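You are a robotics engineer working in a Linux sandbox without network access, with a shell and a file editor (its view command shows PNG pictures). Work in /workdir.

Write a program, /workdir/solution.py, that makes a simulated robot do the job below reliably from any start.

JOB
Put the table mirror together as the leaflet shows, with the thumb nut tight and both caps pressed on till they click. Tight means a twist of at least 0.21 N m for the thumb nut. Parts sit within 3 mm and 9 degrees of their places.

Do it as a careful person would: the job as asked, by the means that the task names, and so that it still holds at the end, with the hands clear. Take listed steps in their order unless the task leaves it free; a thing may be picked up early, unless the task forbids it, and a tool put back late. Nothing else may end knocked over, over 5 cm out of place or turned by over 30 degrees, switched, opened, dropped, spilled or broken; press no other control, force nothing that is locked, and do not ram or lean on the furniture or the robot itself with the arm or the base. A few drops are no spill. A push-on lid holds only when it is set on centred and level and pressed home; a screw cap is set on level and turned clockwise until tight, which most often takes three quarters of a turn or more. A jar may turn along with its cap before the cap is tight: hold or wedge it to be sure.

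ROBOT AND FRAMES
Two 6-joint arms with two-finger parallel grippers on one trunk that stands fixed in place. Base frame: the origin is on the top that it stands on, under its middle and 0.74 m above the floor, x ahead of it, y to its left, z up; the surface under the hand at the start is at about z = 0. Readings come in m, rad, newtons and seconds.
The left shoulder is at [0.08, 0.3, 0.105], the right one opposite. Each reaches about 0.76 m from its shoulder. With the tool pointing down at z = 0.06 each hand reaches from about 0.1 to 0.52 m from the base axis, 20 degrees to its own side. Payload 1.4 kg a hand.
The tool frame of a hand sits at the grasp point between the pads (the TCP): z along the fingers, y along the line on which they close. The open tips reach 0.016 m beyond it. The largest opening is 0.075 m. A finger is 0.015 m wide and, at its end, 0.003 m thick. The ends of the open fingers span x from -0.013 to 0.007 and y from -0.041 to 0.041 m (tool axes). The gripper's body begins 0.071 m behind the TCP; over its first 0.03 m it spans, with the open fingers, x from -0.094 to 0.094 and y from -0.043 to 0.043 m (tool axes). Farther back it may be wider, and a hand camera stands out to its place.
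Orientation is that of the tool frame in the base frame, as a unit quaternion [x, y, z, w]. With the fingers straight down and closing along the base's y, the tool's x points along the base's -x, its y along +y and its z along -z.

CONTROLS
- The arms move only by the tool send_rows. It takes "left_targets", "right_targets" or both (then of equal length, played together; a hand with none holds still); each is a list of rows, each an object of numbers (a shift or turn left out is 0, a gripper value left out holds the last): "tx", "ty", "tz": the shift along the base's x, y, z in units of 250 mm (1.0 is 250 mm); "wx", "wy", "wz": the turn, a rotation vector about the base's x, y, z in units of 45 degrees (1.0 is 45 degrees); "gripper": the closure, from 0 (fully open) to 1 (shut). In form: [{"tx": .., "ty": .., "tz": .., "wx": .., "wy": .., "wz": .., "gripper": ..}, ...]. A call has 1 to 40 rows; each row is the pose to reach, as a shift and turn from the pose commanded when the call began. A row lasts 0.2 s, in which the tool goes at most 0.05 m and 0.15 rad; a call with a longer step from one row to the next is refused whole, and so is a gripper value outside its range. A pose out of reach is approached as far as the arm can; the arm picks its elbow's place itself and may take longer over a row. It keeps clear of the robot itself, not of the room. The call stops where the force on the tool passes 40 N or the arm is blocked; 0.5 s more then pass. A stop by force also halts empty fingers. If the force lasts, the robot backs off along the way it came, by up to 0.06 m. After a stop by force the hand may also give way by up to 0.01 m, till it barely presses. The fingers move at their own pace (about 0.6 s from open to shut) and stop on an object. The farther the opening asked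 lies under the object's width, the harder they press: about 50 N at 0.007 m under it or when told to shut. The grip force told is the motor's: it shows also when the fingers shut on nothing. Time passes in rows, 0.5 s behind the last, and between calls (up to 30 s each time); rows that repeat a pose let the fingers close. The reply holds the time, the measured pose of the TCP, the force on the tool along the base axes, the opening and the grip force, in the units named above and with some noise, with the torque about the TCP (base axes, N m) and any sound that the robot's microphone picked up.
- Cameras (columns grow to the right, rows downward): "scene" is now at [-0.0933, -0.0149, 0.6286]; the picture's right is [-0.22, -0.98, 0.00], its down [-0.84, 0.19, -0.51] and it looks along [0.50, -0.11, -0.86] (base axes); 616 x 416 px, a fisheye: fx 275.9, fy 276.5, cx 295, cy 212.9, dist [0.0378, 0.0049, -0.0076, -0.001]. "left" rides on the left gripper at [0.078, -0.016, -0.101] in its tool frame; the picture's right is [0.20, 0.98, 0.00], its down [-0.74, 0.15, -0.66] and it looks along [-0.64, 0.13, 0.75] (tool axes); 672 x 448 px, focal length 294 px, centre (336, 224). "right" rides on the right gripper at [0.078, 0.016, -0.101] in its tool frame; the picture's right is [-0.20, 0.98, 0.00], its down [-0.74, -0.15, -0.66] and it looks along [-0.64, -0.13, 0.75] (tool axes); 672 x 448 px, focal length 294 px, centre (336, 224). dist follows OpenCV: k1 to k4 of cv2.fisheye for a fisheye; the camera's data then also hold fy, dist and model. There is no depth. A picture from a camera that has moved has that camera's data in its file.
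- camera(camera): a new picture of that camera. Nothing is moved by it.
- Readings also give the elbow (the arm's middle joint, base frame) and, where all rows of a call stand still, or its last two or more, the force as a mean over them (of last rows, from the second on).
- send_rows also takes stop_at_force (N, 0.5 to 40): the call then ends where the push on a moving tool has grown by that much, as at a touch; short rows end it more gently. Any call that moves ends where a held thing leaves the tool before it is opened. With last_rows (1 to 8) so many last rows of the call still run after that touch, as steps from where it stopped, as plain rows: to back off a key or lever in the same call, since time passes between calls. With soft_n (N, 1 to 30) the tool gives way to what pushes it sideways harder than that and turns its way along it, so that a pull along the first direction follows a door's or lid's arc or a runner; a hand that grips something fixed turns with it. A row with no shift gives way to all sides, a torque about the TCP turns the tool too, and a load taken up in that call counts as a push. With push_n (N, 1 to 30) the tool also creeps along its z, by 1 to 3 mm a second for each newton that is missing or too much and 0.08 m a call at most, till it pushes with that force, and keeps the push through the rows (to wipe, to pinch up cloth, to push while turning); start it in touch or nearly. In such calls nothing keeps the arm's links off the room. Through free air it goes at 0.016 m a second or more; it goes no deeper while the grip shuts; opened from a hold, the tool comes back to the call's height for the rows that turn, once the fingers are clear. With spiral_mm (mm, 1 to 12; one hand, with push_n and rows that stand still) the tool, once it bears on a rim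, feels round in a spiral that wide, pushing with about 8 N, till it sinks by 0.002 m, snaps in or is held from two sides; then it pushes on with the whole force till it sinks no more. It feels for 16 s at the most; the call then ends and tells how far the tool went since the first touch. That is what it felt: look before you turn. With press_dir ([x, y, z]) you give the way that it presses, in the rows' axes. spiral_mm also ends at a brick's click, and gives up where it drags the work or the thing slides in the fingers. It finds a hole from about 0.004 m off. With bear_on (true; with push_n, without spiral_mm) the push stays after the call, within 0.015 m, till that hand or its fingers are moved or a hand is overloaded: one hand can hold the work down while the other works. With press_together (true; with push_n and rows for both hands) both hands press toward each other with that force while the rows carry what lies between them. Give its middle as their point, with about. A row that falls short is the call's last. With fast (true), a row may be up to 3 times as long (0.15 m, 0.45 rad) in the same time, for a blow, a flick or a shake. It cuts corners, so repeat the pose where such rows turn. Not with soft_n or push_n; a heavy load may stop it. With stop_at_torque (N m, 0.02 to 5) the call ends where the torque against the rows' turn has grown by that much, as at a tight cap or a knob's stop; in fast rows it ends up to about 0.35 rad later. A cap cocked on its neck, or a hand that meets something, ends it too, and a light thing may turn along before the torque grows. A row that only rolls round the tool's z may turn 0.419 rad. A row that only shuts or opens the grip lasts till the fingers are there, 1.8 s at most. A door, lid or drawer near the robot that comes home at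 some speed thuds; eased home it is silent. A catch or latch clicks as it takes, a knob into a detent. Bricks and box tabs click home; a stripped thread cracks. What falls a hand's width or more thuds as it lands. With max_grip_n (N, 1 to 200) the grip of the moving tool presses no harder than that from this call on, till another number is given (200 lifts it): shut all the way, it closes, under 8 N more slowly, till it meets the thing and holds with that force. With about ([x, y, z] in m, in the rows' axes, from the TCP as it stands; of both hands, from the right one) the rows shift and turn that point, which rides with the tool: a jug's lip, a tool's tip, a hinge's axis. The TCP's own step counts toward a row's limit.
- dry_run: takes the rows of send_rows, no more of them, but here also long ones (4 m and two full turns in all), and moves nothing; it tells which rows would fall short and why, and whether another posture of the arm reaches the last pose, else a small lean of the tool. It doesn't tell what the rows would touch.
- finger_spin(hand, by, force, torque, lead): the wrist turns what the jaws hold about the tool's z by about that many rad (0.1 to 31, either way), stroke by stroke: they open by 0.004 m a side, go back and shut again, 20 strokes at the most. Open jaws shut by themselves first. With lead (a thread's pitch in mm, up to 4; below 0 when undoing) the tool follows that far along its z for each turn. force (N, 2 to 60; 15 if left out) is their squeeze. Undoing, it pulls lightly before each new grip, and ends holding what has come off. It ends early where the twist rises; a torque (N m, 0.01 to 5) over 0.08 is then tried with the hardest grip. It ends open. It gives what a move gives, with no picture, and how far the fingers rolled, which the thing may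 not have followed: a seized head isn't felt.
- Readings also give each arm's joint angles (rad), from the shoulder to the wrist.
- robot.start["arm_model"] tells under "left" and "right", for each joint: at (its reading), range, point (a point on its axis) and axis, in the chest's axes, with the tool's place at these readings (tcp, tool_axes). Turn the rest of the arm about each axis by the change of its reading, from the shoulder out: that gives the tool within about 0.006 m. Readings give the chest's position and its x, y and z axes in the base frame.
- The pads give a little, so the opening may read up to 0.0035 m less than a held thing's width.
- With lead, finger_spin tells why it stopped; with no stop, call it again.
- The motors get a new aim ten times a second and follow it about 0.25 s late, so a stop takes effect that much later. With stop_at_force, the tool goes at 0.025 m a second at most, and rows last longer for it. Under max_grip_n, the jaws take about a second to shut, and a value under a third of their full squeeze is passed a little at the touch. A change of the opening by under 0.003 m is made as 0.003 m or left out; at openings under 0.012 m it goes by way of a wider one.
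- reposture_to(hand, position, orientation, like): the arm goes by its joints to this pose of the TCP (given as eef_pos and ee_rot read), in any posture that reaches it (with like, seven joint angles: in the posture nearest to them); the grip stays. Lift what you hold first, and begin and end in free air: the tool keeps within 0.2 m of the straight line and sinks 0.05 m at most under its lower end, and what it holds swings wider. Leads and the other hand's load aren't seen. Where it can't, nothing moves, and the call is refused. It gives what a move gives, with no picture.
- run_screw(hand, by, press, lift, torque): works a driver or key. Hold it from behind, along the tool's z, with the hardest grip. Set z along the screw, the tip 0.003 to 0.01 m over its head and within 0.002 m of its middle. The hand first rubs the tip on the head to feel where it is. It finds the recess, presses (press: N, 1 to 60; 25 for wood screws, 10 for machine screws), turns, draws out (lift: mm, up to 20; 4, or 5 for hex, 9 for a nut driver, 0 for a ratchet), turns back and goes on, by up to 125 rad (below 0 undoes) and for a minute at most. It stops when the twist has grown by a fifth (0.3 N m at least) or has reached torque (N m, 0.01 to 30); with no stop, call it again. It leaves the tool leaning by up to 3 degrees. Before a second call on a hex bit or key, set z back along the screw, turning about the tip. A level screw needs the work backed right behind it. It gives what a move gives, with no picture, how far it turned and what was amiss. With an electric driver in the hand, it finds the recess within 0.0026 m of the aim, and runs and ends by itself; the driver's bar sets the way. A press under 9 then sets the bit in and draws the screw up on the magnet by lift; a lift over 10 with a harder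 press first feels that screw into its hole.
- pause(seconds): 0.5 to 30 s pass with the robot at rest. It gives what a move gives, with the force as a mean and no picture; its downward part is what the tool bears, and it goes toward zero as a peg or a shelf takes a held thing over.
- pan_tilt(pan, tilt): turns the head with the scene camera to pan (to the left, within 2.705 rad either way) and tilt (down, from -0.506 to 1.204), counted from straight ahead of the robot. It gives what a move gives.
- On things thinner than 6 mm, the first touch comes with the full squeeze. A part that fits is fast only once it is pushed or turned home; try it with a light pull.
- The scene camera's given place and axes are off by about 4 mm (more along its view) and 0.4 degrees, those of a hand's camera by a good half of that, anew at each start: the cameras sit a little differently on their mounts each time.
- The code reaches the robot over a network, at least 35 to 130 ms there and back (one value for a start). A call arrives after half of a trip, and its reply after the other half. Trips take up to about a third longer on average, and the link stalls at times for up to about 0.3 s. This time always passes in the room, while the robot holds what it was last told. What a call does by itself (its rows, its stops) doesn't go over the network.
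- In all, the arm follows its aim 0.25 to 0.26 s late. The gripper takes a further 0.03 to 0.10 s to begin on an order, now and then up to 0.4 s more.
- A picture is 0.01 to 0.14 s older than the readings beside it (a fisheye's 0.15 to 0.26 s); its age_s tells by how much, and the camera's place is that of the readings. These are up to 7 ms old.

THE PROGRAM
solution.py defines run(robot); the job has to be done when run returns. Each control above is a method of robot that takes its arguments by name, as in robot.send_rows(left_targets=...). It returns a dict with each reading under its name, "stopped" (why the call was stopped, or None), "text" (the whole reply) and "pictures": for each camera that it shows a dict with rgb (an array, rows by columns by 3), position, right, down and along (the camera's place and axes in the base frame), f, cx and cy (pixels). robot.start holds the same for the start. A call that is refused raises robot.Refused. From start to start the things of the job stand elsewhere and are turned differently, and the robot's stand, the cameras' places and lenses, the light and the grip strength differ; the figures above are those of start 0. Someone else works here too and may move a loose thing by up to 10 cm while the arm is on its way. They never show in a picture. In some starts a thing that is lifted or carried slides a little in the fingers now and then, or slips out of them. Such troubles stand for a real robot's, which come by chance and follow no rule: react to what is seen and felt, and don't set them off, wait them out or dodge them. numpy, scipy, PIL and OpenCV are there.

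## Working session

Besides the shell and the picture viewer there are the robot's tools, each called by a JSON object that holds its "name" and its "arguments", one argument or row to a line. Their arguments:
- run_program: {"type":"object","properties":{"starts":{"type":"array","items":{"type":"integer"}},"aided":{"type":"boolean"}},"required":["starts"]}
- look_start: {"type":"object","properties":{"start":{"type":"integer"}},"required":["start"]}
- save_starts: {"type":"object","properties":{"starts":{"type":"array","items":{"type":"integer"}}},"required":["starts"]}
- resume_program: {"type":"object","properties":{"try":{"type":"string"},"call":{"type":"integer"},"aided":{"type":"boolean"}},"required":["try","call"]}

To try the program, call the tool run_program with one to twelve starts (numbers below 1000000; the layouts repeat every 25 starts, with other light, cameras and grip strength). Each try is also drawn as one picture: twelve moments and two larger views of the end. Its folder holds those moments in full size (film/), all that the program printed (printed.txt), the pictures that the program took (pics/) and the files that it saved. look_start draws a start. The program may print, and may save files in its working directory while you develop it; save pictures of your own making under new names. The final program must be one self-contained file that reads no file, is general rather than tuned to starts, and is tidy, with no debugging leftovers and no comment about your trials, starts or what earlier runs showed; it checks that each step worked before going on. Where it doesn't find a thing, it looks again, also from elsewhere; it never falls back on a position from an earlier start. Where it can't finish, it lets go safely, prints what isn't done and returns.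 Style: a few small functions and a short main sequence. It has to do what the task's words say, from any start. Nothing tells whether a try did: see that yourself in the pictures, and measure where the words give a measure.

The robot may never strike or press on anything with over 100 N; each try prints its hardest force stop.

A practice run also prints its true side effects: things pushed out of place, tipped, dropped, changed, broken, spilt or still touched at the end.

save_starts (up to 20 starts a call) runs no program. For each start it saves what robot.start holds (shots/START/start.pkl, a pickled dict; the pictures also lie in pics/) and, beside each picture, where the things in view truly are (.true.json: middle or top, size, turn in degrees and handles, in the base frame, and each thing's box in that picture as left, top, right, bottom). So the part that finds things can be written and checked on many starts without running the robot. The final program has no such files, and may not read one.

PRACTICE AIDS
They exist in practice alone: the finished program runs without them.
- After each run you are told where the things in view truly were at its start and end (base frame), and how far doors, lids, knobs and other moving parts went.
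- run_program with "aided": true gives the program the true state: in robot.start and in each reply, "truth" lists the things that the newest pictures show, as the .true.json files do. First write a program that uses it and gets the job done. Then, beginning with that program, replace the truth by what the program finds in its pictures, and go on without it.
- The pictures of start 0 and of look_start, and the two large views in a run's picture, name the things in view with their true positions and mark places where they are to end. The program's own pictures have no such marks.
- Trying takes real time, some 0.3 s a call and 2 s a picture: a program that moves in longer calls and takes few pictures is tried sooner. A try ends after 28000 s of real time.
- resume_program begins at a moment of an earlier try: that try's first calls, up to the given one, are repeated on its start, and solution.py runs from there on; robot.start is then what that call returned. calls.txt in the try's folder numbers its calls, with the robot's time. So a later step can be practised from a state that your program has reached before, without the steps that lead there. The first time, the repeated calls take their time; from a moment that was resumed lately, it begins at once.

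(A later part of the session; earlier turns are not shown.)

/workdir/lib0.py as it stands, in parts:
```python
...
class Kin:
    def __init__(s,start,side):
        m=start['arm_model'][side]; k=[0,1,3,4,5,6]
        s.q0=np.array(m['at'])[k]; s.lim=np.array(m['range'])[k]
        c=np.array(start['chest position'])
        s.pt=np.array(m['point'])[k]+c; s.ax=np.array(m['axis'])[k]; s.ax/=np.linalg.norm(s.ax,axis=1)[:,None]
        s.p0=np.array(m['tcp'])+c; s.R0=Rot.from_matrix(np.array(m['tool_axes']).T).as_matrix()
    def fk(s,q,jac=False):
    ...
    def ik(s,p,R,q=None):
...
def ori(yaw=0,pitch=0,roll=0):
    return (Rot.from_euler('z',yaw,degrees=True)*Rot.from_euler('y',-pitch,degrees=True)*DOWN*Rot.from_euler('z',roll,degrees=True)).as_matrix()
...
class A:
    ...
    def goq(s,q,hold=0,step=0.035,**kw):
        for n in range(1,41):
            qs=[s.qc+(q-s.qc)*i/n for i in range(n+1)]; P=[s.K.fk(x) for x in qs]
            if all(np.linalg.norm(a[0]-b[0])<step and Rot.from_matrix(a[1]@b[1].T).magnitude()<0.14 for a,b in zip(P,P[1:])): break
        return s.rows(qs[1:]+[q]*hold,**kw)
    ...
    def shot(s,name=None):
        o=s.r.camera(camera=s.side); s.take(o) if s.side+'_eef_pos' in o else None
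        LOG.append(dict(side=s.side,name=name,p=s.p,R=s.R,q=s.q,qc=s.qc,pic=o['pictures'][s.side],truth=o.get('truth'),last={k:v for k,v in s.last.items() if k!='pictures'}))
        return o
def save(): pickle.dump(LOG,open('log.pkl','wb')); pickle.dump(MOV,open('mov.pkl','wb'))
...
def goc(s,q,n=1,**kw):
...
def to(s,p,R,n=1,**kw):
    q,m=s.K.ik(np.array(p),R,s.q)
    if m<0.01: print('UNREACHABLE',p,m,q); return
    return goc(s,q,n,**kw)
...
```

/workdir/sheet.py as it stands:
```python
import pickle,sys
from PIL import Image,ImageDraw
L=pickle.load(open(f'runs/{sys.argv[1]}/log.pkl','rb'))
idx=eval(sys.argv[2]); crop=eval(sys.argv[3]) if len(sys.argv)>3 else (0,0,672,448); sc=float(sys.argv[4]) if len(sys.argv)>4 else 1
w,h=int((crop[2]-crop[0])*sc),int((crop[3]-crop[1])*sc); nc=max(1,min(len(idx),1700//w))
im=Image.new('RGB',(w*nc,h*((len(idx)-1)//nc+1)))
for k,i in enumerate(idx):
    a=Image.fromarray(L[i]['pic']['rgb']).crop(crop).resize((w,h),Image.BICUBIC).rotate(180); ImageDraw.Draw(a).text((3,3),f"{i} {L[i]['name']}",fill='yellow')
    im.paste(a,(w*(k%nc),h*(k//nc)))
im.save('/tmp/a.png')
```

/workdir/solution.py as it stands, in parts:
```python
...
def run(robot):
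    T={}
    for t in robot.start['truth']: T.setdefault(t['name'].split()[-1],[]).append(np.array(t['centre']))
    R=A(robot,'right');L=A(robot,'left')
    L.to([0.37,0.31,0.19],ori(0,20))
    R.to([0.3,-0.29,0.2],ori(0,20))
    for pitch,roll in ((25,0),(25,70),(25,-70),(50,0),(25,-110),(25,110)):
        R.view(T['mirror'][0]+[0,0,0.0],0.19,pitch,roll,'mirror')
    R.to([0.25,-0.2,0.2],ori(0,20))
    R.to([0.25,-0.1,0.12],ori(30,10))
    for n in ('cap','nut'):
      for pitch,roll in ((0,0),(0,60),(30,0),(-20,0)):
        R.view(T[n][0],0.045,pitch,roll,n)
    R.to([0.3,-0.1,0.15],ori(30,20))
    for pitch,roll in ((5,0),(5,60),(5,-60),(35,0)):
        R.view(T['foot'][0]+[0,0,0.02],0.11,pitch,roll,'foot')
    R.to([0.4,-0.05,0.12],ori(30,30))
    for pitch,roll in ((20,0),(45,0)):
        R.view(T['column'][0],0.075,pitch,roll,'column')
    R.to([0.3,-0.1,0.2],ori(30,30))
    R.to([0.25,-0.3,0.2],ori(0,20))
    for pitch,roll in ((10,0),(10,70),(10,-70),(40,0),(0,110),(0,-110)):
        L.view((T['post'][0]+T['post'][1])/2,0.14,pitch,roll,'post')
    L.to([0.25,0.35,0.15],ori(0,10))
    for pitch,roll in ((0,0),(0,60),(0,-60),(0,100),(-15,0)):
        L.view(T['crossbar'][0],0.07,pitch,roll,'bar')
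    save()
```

View /tmp/a.png

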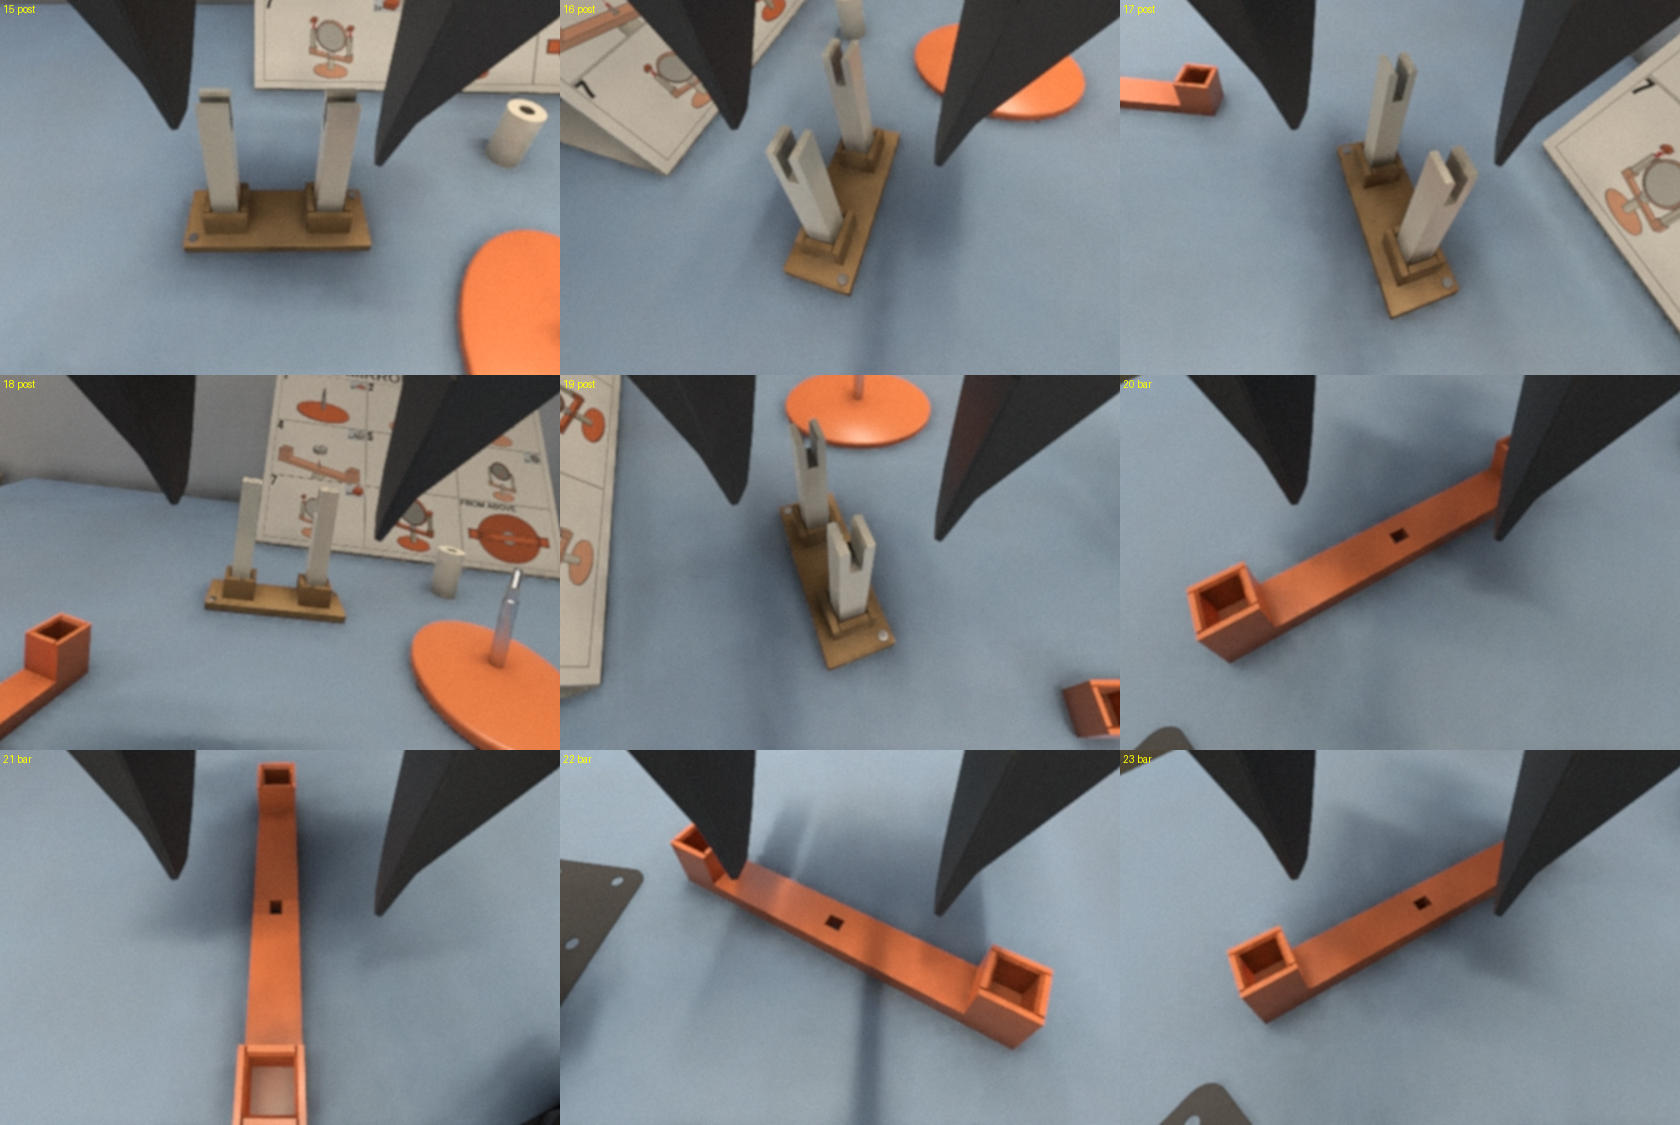

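```bash
cd /workdir
cat > vis0.py <<'E'
import numpy as np, cv2
from scipy.spatial import ConvexHull
from scipy.spatial.transform import Rotation as Rot
from scipy.ndimage import map_coordinates
def rv(w): return cv2.Rodrigues(np.array(w,float))[0]
def pose(p,R=np.eye(3)):
    T=np.eye(4); T[:3,:3]=R; T[:3,3]=p; return T
def rz(a): return rv([0,0,a])
def ap(T,P): return P@T[:3,:3].T+T[:3,3]
def rect(a,b,z,x=0,y=0): return np.array([[x+a,y+b,z],[x-a,y+b,z],[x-a,y-b,z],[x+a,y-b,z]],float)
def ring(a,z,n=12,b=None,ph=0):
    t=(np.arange(n)+ph)*2*np.pi/n; return np.c_[a*np.cos(t),(b or a)*np.sin(t),np.full(n,z)]
class M:
    def __init__(s): s.E=[]; s.N=[]; s.S=[]; s.tag=[]
    def loop(s,L,tag=0):
        for a,b in zip(L,np.roll(L,-1,0)): s.E.append([a,b]); s.N.append(np.zeros((2,3))); s.tag.append(tag)
    def loft(s,loops,smooth=False,rims=None,solid=True,tag=0):
        L=np.array(loops); 
        n=np.cross(np.roll(L[:-1],-1,1)-L[:-1],L[1:]-L[:-1])
        for k in range(len(L)):
            if rims is None or k in rims: s.loop(L[k],tag)
            elif 0<k<len(L)-1:
                for i in range(L.shape[1]): s.E.append([L[k,i],L[k,(i+1)%L.shape[1]]]); s.N.append([n[k-1,i],n[k,i]]); s.tag.append(tag)
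        for k in range(len(L)-1):
            for i in range(L.shape[1]): s.E.append([L[k,i],L[k+1,i]]); s.N.append([n[k,i-1],n[k,i]] if smooth else np.zeros((2,3))); s.tag.append(tag)
        if solid: s.S.append(L.reshape(-1,3))
    def box(s,a,b,z0,z1,x=0,y=0,**k): s.loft([rect(a,b,z0,x,y),rect(a,b,z1,x,y)],**k)
    def done(s,hull=True):
        s.E=np.array(s.E)*1e-3; s.N=np.array(s.N); s.tag=np.array(s.tag)
        if hull: s.H=[np.unique(ConvexHull(v*1e-3).equations.round(7),axis=0) for v in s.S]
        return s
G=dict(fa=71.5,fb=55,fz0=2,fz1=6,fz2=12,sr=5,sz1=62,sq=3.7,sz2=72,tr=3,sz3=87,
 cr=13,ch=50,ci=5.5,bl=80,bo=11.5,bi=8.5,bw=11,bt=10,bh=32,hq=4,pw=8,ph=102,ps=4,pd=22,
 mr=67.5,mt=6,mi=61,mp=87,mq=3.5,mz=3.5,nr=15,nh=15,ni=3,kw=11.5,kh=13,kt=8,kH=18,
 rl=55,rw=20,rt=8,ro=12,rh=28,rx=33,ql=100,qw=20,qt=8,qx=80,qa=6,qb=9,qh=88,qs=4.5)
def build(name,g,hull=True):
    m=M(); g=type('G',(),g)
    if name=='foot':
        m.loft([ring(g.fa*k,z,48,g.fb*k) for k,z in ((0.985,0),(1,g.fz0),(0.985,g.fz1),(0.6,0.7*g.fz2+0.3*g.fz1),(0.1,g.fz2))],True,rims=[0])
        m.loft([ring(g.sr,g.fz2,16),ring(g.sr,g.sz1,16)],True); m.box(g.sq,g.sq,g.sz1,g.sz2)
        m.loft([ring(g.tr,g.sz2,12),ring(g.tr,g.sz3-1,12),ring(g.tr-1,g.sz3,12)],True,rims=[])
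    if name=='column': m.loft([ring(g.cr,0),ring(g.cr,g.ch)],True); m.loop(ring(g.ci,g.ch))
    if name=='nut': m.loft([ring(g.nr,0),ring(g.nr,g.nh)],True); m.loop(ring(g.ni,g.nh))
    if name=='cap': m.loft([rect(g.kw,g.kw,0),rect(g.kw,g.kw,g.kh),rect(g.kt,g.kt,g.kH)])
    if name=='crossbar':
        m.box(g.bl-g.bo,g.bw,0,g.bt); m.loop(rect(g.hq,g.hq,g.bt))
        for x in (-g.bl,g.bl): m.box(g.bo,g.bo,0,g.bh,x); m.loop(rect(g.bi,g.bi,g.bh,x))
    if name=='post':
        z=g.ph-g.pd; o=np.array([(g.pw,0),(g.pw,g.ph),(g.ps,g.ph),(g.ps,z),(-g.ps,z),(-g.ps,g.ph),(-g.pw,g.ph),(-g.pw,0)])
        m.loft([np.c_[np.full(8,x),o] for x in (-g.pw,g.pw)],solid=False)
        m.S+=[np.r_[rect(g.pw,g.pw,0),rect(g.pw,g.pw,z)]]+[np.r_[rect(g.pw,(g.pw-g.ps)/2,0,0,y),rect(g.pw,(g.pw-g.ps)/2,g.ph,0,y)] for y in ((g.pw+g.ps)/2,-(g.pw+g.ps)/2)]
    if name=='mirror':
        r=lambda a,y: ring(a,y,48)[:,[0,2,1]]
        m.loft([r(g.mr-1,-g.mt),r(g.mr,1-g.mt),r(g.mr,g.mt-1),r(g.mr-1,g.mt)],True,rims=[]); m.loop(r(g.mi,g.mt)); m.loop(r(g.mi,-g.mt))
        for x in (-1,1): m.box((g.mp-g.mr)/2,g.mq,-g.mz,g.mz,x*(g.mp+g.mr)/2)
    if name=='holder':
        m.box(g.rl,g.rw,0,g.rt)
        for x in (-g.rx,g.rx): m.box(g.ro,g.ro,g.rt,g.rh,x)
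    if name=='rack':
        m.box(g.ql,g.qw,0,g.qt)
        for x in (-g.qx,g.qx): m.box(g.qa,g.qb,g.qt,g.qh,x)
    return m.done(hull)
def cam_T(pic): return pose(pic['position'],Rot.from_matrix(np.c_[pic['right'],pic['down'],pic['along']]).as_matrix())
def proj(pic,Pc):
    z=np.maximum(Pc[...,2:],1e-3); return Pc[...,:2]/z*pic['f']+[pic['cx']-0.5,pic['cy']-0.5]
def hidden(H,eye,P,eps=2e-4):
    a=H[:,:3]@eye+H[:,3]+eps; b=P@H[:,:3].T+H[:,3]+eps
    with np.errstate(all='ignore'): t=a/(a-b)
    t0=np.where((a>0)&(b<=0),t,0).max(1); t1=np.where((a<=0)&(b>0),t,1).min(1)
    return (t0<t1)&~((a>0)&(b>0)).any(1)
def samples(pic,Tc,objs,k,sp=4):
    m,T=objs[k]; C=np.linalg.inv(Tc)@T; eye=np.linalg.inv(C)[:3,3]
    f=np.einsum('eij,ej->ei',m.N,eye-m.E[:,0]); ok=f[:,0]*f[:,1]<=0
    Ec=ap(C,m.E); uv=proj(pic,Ec); ln=np.linalg.norm(uv[:,1]-uv[:,0],axis=1)
    ok&=(Ec[:,:,2]>0.03).all(1)&(ln>1.5)
    n=np.where(ok,np.clip(np.round(ln/sp),1,150),0).astype(int); e=np.repeat(np.arange(len(n)),n)
    t=(np.arange(len(e))-np.repeat(np.cumsum(n)-n,n)+0.5)/n[e]
    P=m.E[e,0]+t[:,None]*(m.E[e,1]-m.E[e,0]); u=proj(pic,ap(C,P)); d=(uv[e,1]-uv[e,0])/ln[e,None]
    h,w=pic['rgb'].shape[:2]; keep=(u>4).all(1)&(u<[w-5,h-5]).all(1)
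    for m2,T2 in objs:
        X=np.linalg.inv(T2)@T; P2=ap(X,P); e2=ap(X,eye)
        for H in m2.H:
            if keep.any(): keep[keep]&=~hidden(H,e2,P2[keep])
    if 'mask' in pic: keep[keep]&=~pic['mask'][u[keep,1].round().astype(int),u[keep,0].round().astype(int)]
    return e[keep],t[keep],u[keep],np.c_[-d[keep,1],d[keep,0]]
def prep(pic):
    if 'gx' in pic: return
    im=cv2.GaussianBlur(np.log(pic['rgb'].astype(np.float32)+25),(0,0),0.6) if 0 else cv2.GaussianBlur(pic['rgb'].astype(np.float32),(0,0),0.6)
    pic['gx']=cv2.Sobel(im,cv2.CV_32F,1,0)/8; pic['gy']=cv2.Sobel(im,cv2.CV_32F,0,1)/8
def grad(pic,U,n):
    mx=U[...,0].astype(np.float32); my=U[...,1].astype(np.float32)
    gx=cv2.remap(pic['gx'],mx,my,cv2.INTER_CUBIC); gy=cv2.remap(pic['gy'],mx,my,cv2.INTER_CUBIC)
    a=np.linalg.norm(gx*n[:,0,None,None]+gy*n[:,1,None,None],axis=-1); b=np.linalg.norm(gx*n[:,1,None,None]-gy*n[:,0,None,None],axis=-1)
    return a,b
def search(pic,u,n,r):
    s=np.arange(-r-0.5,r+0.51,0.5); a,b=grad(pic,u[:,None]+s[None,:,None]*n[:,None],n)
    pk=(a[:,1:-1]>a[:,:-2])&(a[:,1:-1]>=a[:,2:])&(a[:,1:-1]>3)&(b[:,1:-1]<0.5*a[:,1:-1])
    sc=pk*np.sqrt(a[:,1:-1])*np.exp(-0.5*(s[1:-1]/(0.6*r))**2); i=sc.argmax(1)+1; k=np.arange(len(u))
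    l,c,rr=a[k,i-1],a[k,i],a[k,i+1]; off=s[i]+0.25*(l-rr)/np.minimum(l-2*c+rr,-1e-6)
    return off,(sc.max(1)>0)*np.minimum(c/10,1)
def draw(pic,Tc,objs,sc=2,crop=None):
    im=cv2.resize(pic['rgb'],None,fx=sc,fy=sc,interpolation=cv2.INTER_CUBIC)
    for k in range(len(objs)):
        for u in samples(pic,Tc,objs,k,2)[2]: cv2.circle(im,tuple(int(x) for x in ((u+0.5)*sc-0.5).round()),0 if sc<3 else 1,(0,255,0),-1)
    return im
def truth_objs(truth):
    out=[]; posts=[]
    for t in truth:
        n=t['name'].split()[-1]; c=np.array(t['centre'],float)
        if n=='leaflet': continue
        R=rz(np.radians(t['yaw']))
        if n!='mirror': c[2]=0.008 if n=='post' else 0
        else: c[2]=0.0805; out.append(('rack',pose([c[0],c[1],0],R)))
        if n=='post': posts.append(c); Rp=R
        out.append((n,pose(c,R)))
    if len(posts)==2: out.append(('holder',pose([*np.mean(posts,0)[:2],0],Rp)))
    return out
E
python3 - <<'E'
import pickle,json
from vis0 import *
from PIL import Image
L=pickle.load(open('runs/007_start5/log.pkl','rb'))
tr=json.load(open('shots/5/pics/000_scene.true.json'))['things']; tr[3]['centre'][0]=0.396
objs=[(build(n,G),T) for n,T in truth_objs(tr)]
ims=[draw(L[i]['pic'],cam_T(L[i]['pic']),objs,1) for i in (0,2,9,12,16,22)]
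Image.fromarray(np.vstack([np.hstack(ims[:3]),np.hstack(ims[3:])])[::-1,::-1]).save('/tmp/a.png')
E
```

```text
(no output)
```

View /tmp/a.png

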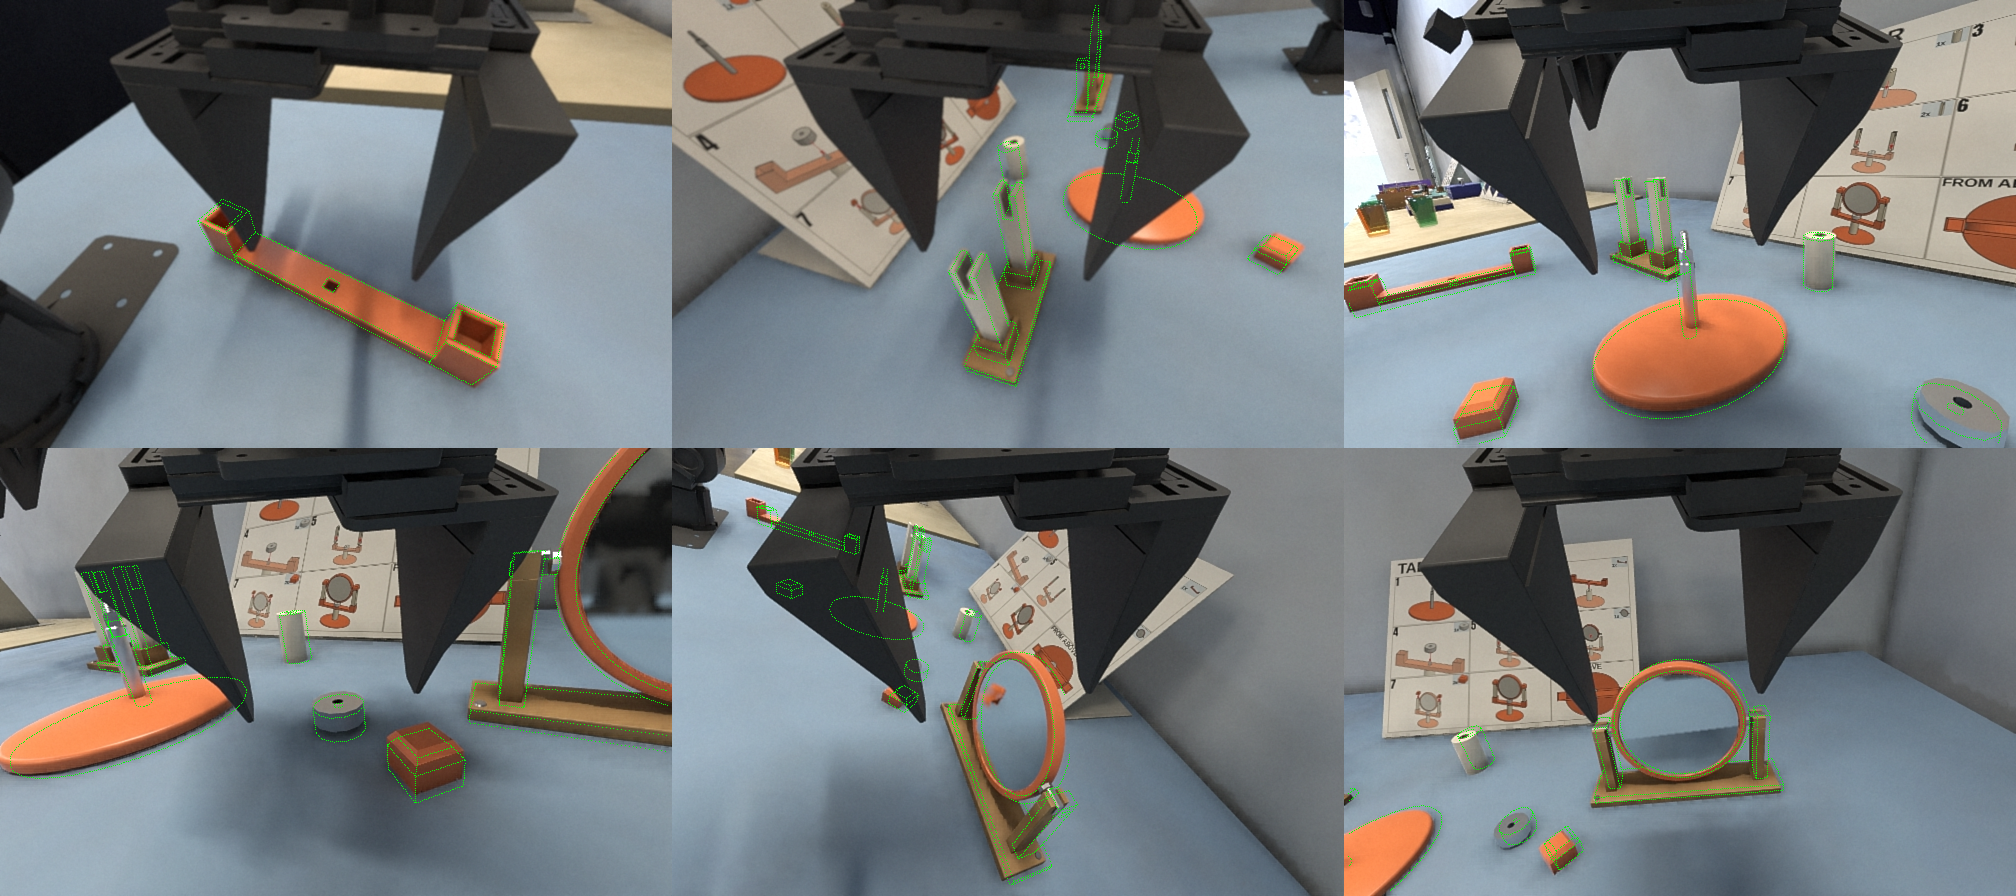

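```bash
cd /workdir; cat > ba0.py <<'E'
import pickle,json,sys
from vis0 import *
from PIL import Image
np.set_printoptions(precision=1,suppress=True,linewidth=170)
def static_masks(L):
    out={}
    for side in ('left','right'):
        ims=[l['pic']['rgb'].max(2) for l in L if l['side']==side]
        if not ims: continue
        m=(np.percentile(ims,60,axis=0)<85).astype(np.uint8)
        n,lab=cv2.connectedComponents(m); m=(lab==lab[440,336]).astype(np.uint8)
        m=cv2.morphologyEx(m,cv2.MORPH_CLOSE,np.ones((31,31),np.uint8))
        out[side]=cv2.dilate(m,np.ones((11,11),np.uint8))>0
    return out
def bump(T,d): return T@pose(d[:3],rv(d[3:]))
def ba(L,names,Ts,g,free,radii,Tc=None,verbose=True,objsig=None):
    Tc=Tc or [cam_T(l['pic']) for l in L]; T0=[T.copy() for T in Ts]; g0=dict(g); do=np.zeros((len(Ts),6)); dc=np.zeros((len(L),6))
    for it,r in enumerate(radii):
        fr=free if r<=4 else []
        ms={n:build(n,g) for n in set(names)}; objs=[(ms[n],T) for n,T in zip(names,Ts)]
        dE={n:{k:(build(n,{**g,k:g[k]+0.01},False).E-ms[n].E)/0.01 for k in fr} for n in ms}
        N=6*len(L)+6*len(Ts)+len(fr); H=np.zeros((N,N)); b=np.zeros(N); allr=[]
        for i,l in enumerate(L):
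            pic=l['pic']; prep(pic)
            for k,(m,T) in enumerate(objs):
                e,t,u,n=samples(pic,Tc[i],objs,k)
                if len(e)<8: continue
                off,w=search(pic,u,n,r); s=max(0.4,r/5); w=w/(1+(off/s)**2)/s**2*0.3; allr+=list(off[w>0])
                P=m.E[e,0]+t[:,None]*(m.E[e,1]-m.E[e,0]); C=np.linalg.inv(Tc[i])@T; Pc=ap(C,P)
                a=np.c_[n,-(n*Pc[:,:2]).sum(1)/Pc[:,2]]*pic['f']/Pc[:,2:]; ao=a@C[:3,:3]
                J=np.c_[-a,-np.cross(Pc,a),ao,np.cross(P,ao)]
                if fr: J=np.c_[J,np.array([(ao*(dE[names[k]][x][e,0]*(1-t[:,None])+dE[names[k]][x][e,1]*t[:,None])).sum(1) for x in fr]).T]
                ix=np.r_[6*i+np.arange(6),6*len(L)+6*k+np.arange(6),6*len(L)+6*len(Ts)+np.arange(len(fr))]
                H[np.ix_(ix,ix)]+=J.T@(J*w[:,None]); b[ix]+=J.T@(w*off)
        sig=np.r_[np.tile([6e-3]*3+[0.03]*3,len(L)),np.concatenate([[1e-3,1e-3,3e-4,2e-3,2e-2,0.006] if n=='mirror' else [4e-4,4e-4,3e-4,0.01,0.01,0.01] if n=='post' else [1e-3 if n in('rack','holder') else 4e-4]*2+[1e-6,1e-6,1e-6,0.006] for n in names]),np.full(len(fr),2.0)]
        if r>4: sig[6*len(L):]*=0.1
        x=np.r_[dc.ravel(),do.ravel(),[g[k]-g0[k] for k in fr]]
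        Cv=np.linalg.inv(H+np.diag(sig**-2.)); d=Cv@(b-x/sig**2)
        for i in range(len(L)): Tc[i]=bump(Tc[i],d[6*i:6*i+6]); dc[i]+=d[6*i:6*i+6]
        for k in range(len(Ts)): j=6*len(L)+6*k; Ts[k]=bump(Ts[k],d[j:j+6]); do[k]+=d[j:j+6]
        for j,k in enumerate(fr): g[k]+=d[6*len(L)+6*len(Ts)+j]
        if verbose: print(r,len(allr),np.median(np.abs(allr)).round(3),end=' | ')
    sd=np.sqrt(np.diag(Cv))
    return Tc,Ts,g,sd,do,Cv
if __name__=='__main__':
    L=pickle.load(open('runs/007_start5/log.pkl','rb')); mk=static_masks(L); pickle.dump(mk,open('masks.pkl','wb'))
    for l in L: l['pic']['mask']=mk[l['side']]
    tr=json.load(open('shots/5/pics/000_scene.true.json'))['things']; tr[3]['centre'][0]=0.396; tr[5]['centre'][1]=-0.241
    names,Ts=map(list,zip(*truth_objs(tr)))
    free=[k for k in G if k not in('qs',)]
    Tc,Ts,g,sd,do,_=ba(L,names,Ts,dict(G),free,[12,12,8,8,6,6,4,4,4,3,3,3,2,2,2])
    print(); print({k:(round(float(g[k]),2),round(float(s),2)) for k,s in zip(free,sd[-len(free):])})
    for n,d in zip(names,do): print(n,d[:3]*1e3,np.degrees(d[3:]))
    for i,l in enumerate(L):
        T=cam_T(l['pic']); print(i,l['side'],(Tc[i]-T)[:3,3]*1e3,np.degrees(Rot.from_matrix(Tc[i][:3,:3]@T[:3,:3].T).as_rotvec()),sd[6*i:6*i+3]*1e3)
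    pickle.dump((Tc,names,Ts,g),open('ba0.pkl','wb'))
E
time python3 ba0.py
```

```text
12 15181 3.107 | 12 15438 2.306 | 8 15197 1.499 | 8 15340 1.289 | 6 15164 1.036 | 6 15237 0.92 | 4 14712 0.751 | 4 14985 0.51 | 4 15225 0.421 | 3 14992 0.341 | 3 15027 0.303 | 3 15123 0.286 | 2 14736 0.256 | 2 14832 0.237 | 2 14910 0.222 | 
{'fa': (71.2, 0.07), 'fb': (54.92, 0.07), 'fz0': (7.23, 0.19), 'fz1': (9.24, 0.07), 'fz2': (15.99, 0.11), 'sr': (4.95, 0.03), 'sz1': (64.0, 0.12), 'sq': (3.62, 0.05), 'sz2': (74.52, 0.17), 'tr': (2.83, 0.06), 'sz3': (86.83, 0.23), 'cr': (13.25, 0.03), 'ch': (49.89, 0.07), 'ci': (5.42, 0.06), 'bl': (79.95, 0.1), 'bo': (11.44, 0.03), 'bi': (9.06, 0.04), 'bw': (11.62, 0.03), 'bt': (9.29, 0.07), 'bh': (31.24, 0.1), 'hq': (3.29, 0.1), 'pw': (8.05, 0.02), 'ph': (101.6, 0.24), 'ps': (3.28, 0.04), 'pd': (21.77, 0.13), 'mr': (67.08, 0.09), 'mt': (6.39, 0.08), 'mi': (59.99, 0.08), 'mp': (86.74, 0.12), 'mq': (2.77, 0.11), 'mz': (4.85, 0.1), 'nr': (15.04, 0.03), 'nh': (14.73, 0.06), 'ni': (3.19, 0.05), 'kw': (11.36, 0.02), 'kh': (13.58, 0.06), 'kt': (8.34, 0.03), 'kH': (17.88, 0.06), 'rl': (59.73, 0.07), 'rw': (21.97, 0.04), 'rt': (7.02, 0.06), 'ro': (13.67, 0.03), 'rh': (25.54, 0.08), 'rx': (33.0, 0.06), 'ql': (100.27, 0.12), 'qw': (21.91, 0.04), 'qt': (7.12, 0.04), 'qx': (79.85, 0.1), 'qa': (5.94, 0.02), 'qb': (8.71, 0.04), 'qh': (85.83, 0.1)}
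foot [-0.3  0.4 -0. ] [-0.  -0.   0.3]
column [-0.1  0.5 -0. ] [-0. -0. -0.]
crossbar [ 0.3 -0.5 -0. ] [-0.  -0.   0.2]
post [-0.  0.  0.] [-0.1 -0.1  0.3]
post [ 0.1  0.  -0. ] [-0.1 -0.1  0.2]
rack [-0.6  0.8  0. ] [ 0.  -0.   0.1]
mirror [ 0.4  0.4 -0.5] [-0.4 -0.4 -0. ]
nut [ 0.2 -0.4  0. ] [ 0. -0.  0.]
cap [-0.2 -0.2 -0. ] [-0.   0.  -0.1]
cap [ 0.2  0.3 -0. ] [-0.   0.  -0.1]
holder [-0.1  0.1  0. ] [ 0.  -0.   0.1]
0 right [-3.1  0.1 -3.5] [-0.1 -1.3 -0.9] [0.5 0.6 0.5]
1 right [-5.  -0.4 -1.9] [ 0.4 -2.  -0.2] [0.5 0.7 0.5]
2 right [-3.4 -2.2 -1.2] [-0.3 -1.5 -1. ] [0.5 0.3 0.6]
3 right [-3.1 -3.9  1.3] [-0.3 -1.5 -1.1] [0.5 0.4 0.6]
4 right [-5.   2.1 -5.2] [-0.7 -1.4 -0.7] [0.3 0.3 0.3]
5 right [-3.5  5.4 -5.9] [ 0.3 -1.9 -0. ] [0.3 0.3 0.2]
6 right [-1.2  0.5 -4.5] [ 0.1 -1.  -0.6] [0.3 0.2 0.3]
7 right [-3.   1.8 -7.4] [-0.2 -1.8 -0.9] [0.2 0.2 0.2]
8 right [-4.5  3.3 -8.3] [-0.5 -1.7 -0.2] [0.2 0.2 0.2]
9 right [-2.6  2.  -4.3] [-0.1 -0.8 -1.1] [0.3 0.1 0.3]
10 right [ -5.2   3.5 -10.2] [-0.2 -1.7 -0.6] [0.2 0.2 0.2]
11 right [-4.7  0.6 -6.3] [-0.3 -1.6 -1.1] [0.3 0.2 0.2]
12 right [-4.5  2.9 -6.2] [-0.1 -1.1 -0.4] [0.3 0.2 0.2]
13 right [-3.   2.6 -7.2] [-0.4 -1.1 -1.1] [0.2 0.2 0.3]
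14 right [-3.1  0.5 -4.5] [-0.4 -0.4 -0.8] [0.2 0.1 0.2]
15 left [-2.6 -6.9  0.7] [ 1.6 -0.6  1.5] [0.3 0.3 0.3]
16 left [-6.8 -2.2  3.7] [ 1.6 -0.6  1.9] [0.3 0.3 0.3]
17 left [ 1.1 -5.6 -0.7] [ 1.6 -0.7  1. ] [0.3 0.4 0.4]
18 left [ -4.4   4.  -10.8] [-0.2 -2.9  0.7] [0.4 0.4 0.4]
19 left [-4.6 -0.5  6.9] [ 2.  -1.   1.2] [0.3 0.3 0.3]
20 left [-0.7 -4.5 -2.1] [1.4 0.2 0.7] [0.5 0.4 0.3]
21 left [2.5 1.1 2.2] [-0.   1.3  0.9] [0.4 0.4 0.4]
22 left [ 4.9 -2.  -4.4] [1.5 1.3 1.1] [0.8 0.6 0.3]
23 left [-0.1 -3.8 -2.6] [1.5 0.1 1.3] [0.6 0.5 0.4]
24 left [-3.6 -0.6  3.3] [ 1.5 -1.8 -0.6] [1.1 0.7 0.3]
real	0m11.467s
user	0m14.822s
sys	0m0.323s
```

```bash
cd /workdir; cat > ov.py <<'E'
import pickle
from vis0 import *
from PIL import Image
def crops(L,Tc,objs,items,out='/tmp/a.png',S=400,nc=4):
    tiles=[]
    for i,k,P,half in items:
        pic=L[i]['pic']; u=proj(pic,ap(np.linalg.inv(Tc[i])@objs[k][1],np.array(P)*1e-3)); sc=S/(2*half)
        A=np.array([[-sc,0,S/2+sc*u[0]],[0,-sc,S/2+sc*u[1]]]); im=cv2.warpAffine(pic['rgb'],A,(S,S),flags=cv2.INTER_CUBIC)
        for kk in range(len(objs)):
            for v in samples(pic,Tc[i],objs,kk,1.6)[2]:
                x,y=(A@[*v,1]).round().astype(int); cv2.rectangle(im,(x,y),(x+1,y+1),(0,255,0),-1)
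        tiles.append(im)
    while len(tiles)%nc: tiles.append(tiles[0]*0)
    Image.fromarray(np.vstack([np.hstack(tiles[j:j+nc]) for j in range(0,len(tiles),nc)])).save(out)
if __name__=='__main__':
    L=pickle.load(open('runs/007_start5/log.pkl','rb')); Tc,names,Ts,g=pickle.load(open('ba0.pkl','rb'))
    objs=[(build(n,g),T) for n,T in zip(names,Ts)]
    crops(L,Tc,objs,[(12,0,[0,0,70],25),(11,0,[0,0,70],25),(12,0,[0,0,10],100),(14,0,[-50,30,10],70),(20,2,[80,0,20],45),(20,2,[0,0,10],25),(16,3,[0,0,90],30),(19,4,[0,0,90],30),(3,6,[77,0,0],25),(1,6,[-77,0,0],25),(9,6,[-77,0,0],30),(16,10,[-33,0,20],40)])
E
python3 ov.py
```

```text
(no output)
```

View /tmp/a.png

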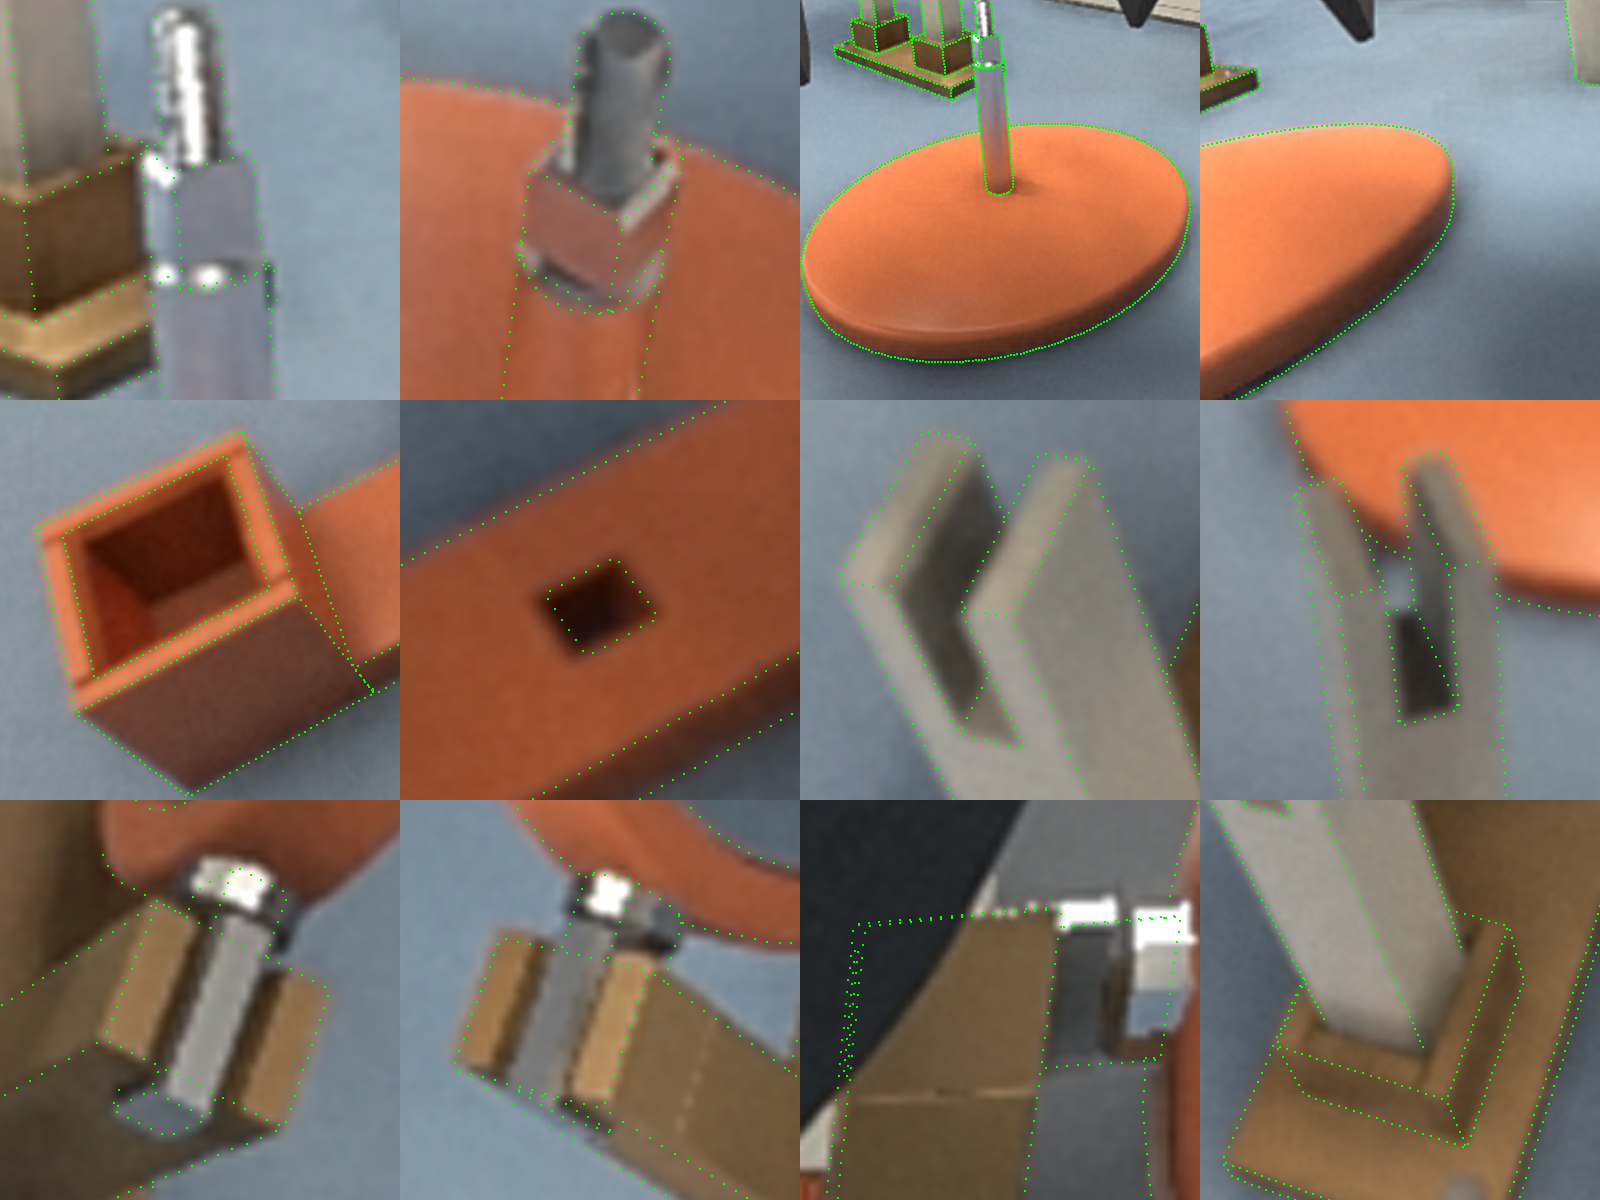

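```bash
cd /workdir
cat lib0.py > solution.py; cat >> solution.py <<'E'
def run(robot):
    R=A(robot,'right');L=A(robot,'left'); rng=np.random.default_rng(1)
    L.to([0.37,0.31,0.19],ori(0,20)); R.to([0.28,-0.29,0.2],ori(0,20))
    L.to([0.27,0.3,0.22],ori(0,25))
    for a in (L,R):
        for g in (0,0.25,0.5,0.7,0.85,1,0):
            a.goq(a.qc,grip=g,hold=3); a.shot('grip')
    L.to([0.28,0.08,0.145],ori(-45,10))
    R.to([0.3,-0.12,0.25],ori(45,40))
    R.to([0.29,-0.02,0.17],ori(75,52))
    for roll in (0,-45,-90,45,90):
        L.to([0.28,0.08,0.145],ori(-45,10,roll),hold=3); R.goq(R.qc); R.shot('other')
    R.to([0.3,-0.12,0.25],ori(45,40)); R.to([0.25,-0.3,0.24],ori(0,30)); L.to([0.25,0.3,0.24],ori(0,30))
    for a,sg in ((R,1),(L,-1)):
        n=0
        while n<45:
            az=rng.uniform(-10,65)*sg; r=rng.uniform(0.2,0.5); z=rng.uniform(0.12,0.3)
            p=np.array([0.06+r*np.cos(np.radians(az)),-0.3*sg+r*np.sin(np.radians(az)),z])
            Rm=ori(az+rng.uniform(-20,20),rng.uniform(0,50),rng.uniform(-100,100)); q,m=a.K.ik(p,Rm,a.q)
            if m<0.08: continue
            path=[a.K.fk(a.q+(q-a.q)*t)[0] for t in np.linspace(0,1,12)]
            if any(x[0]>0.47 or x[0]<0.17 or x[2]<(0.2 if x[1]<-0.05 else 0.16 if x[1]>0.08 and x[0]>0.27 else 0.125) for x in path): continue
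            cam=p+Rm@[0.078,0,-0.101]; al=Rm@[-0.6,0,0.8]
            if al[2]>-0.3: continue
            hit=cam-al*cam[2]/al[2]
            if not(0.2<hit[0]<0.5 and abs(hit[1])<0.33): continue
            a.goc(q,hold=3); a.shot('cal'); n+=1
        a.to([0.3,-0.3*sg,0.27],ori(0,35));a.to([0.22,-0.33*sg,0.24],ori(0,30))
    save()
E
```

```text
(no output)
```

{"name": "run_program", "arguments": {
  "starts": [30,55],
  "aided": true
}}

```text
start 30: the simulator could not run this start; take another

start 55: the simulator could not run this start; take another
```

```bash
cd /workdir; ls runs
```

```text
002_start1
004_start5
005_start5
006_start30
006_start5
007_start5
008_start30
008_start55
```

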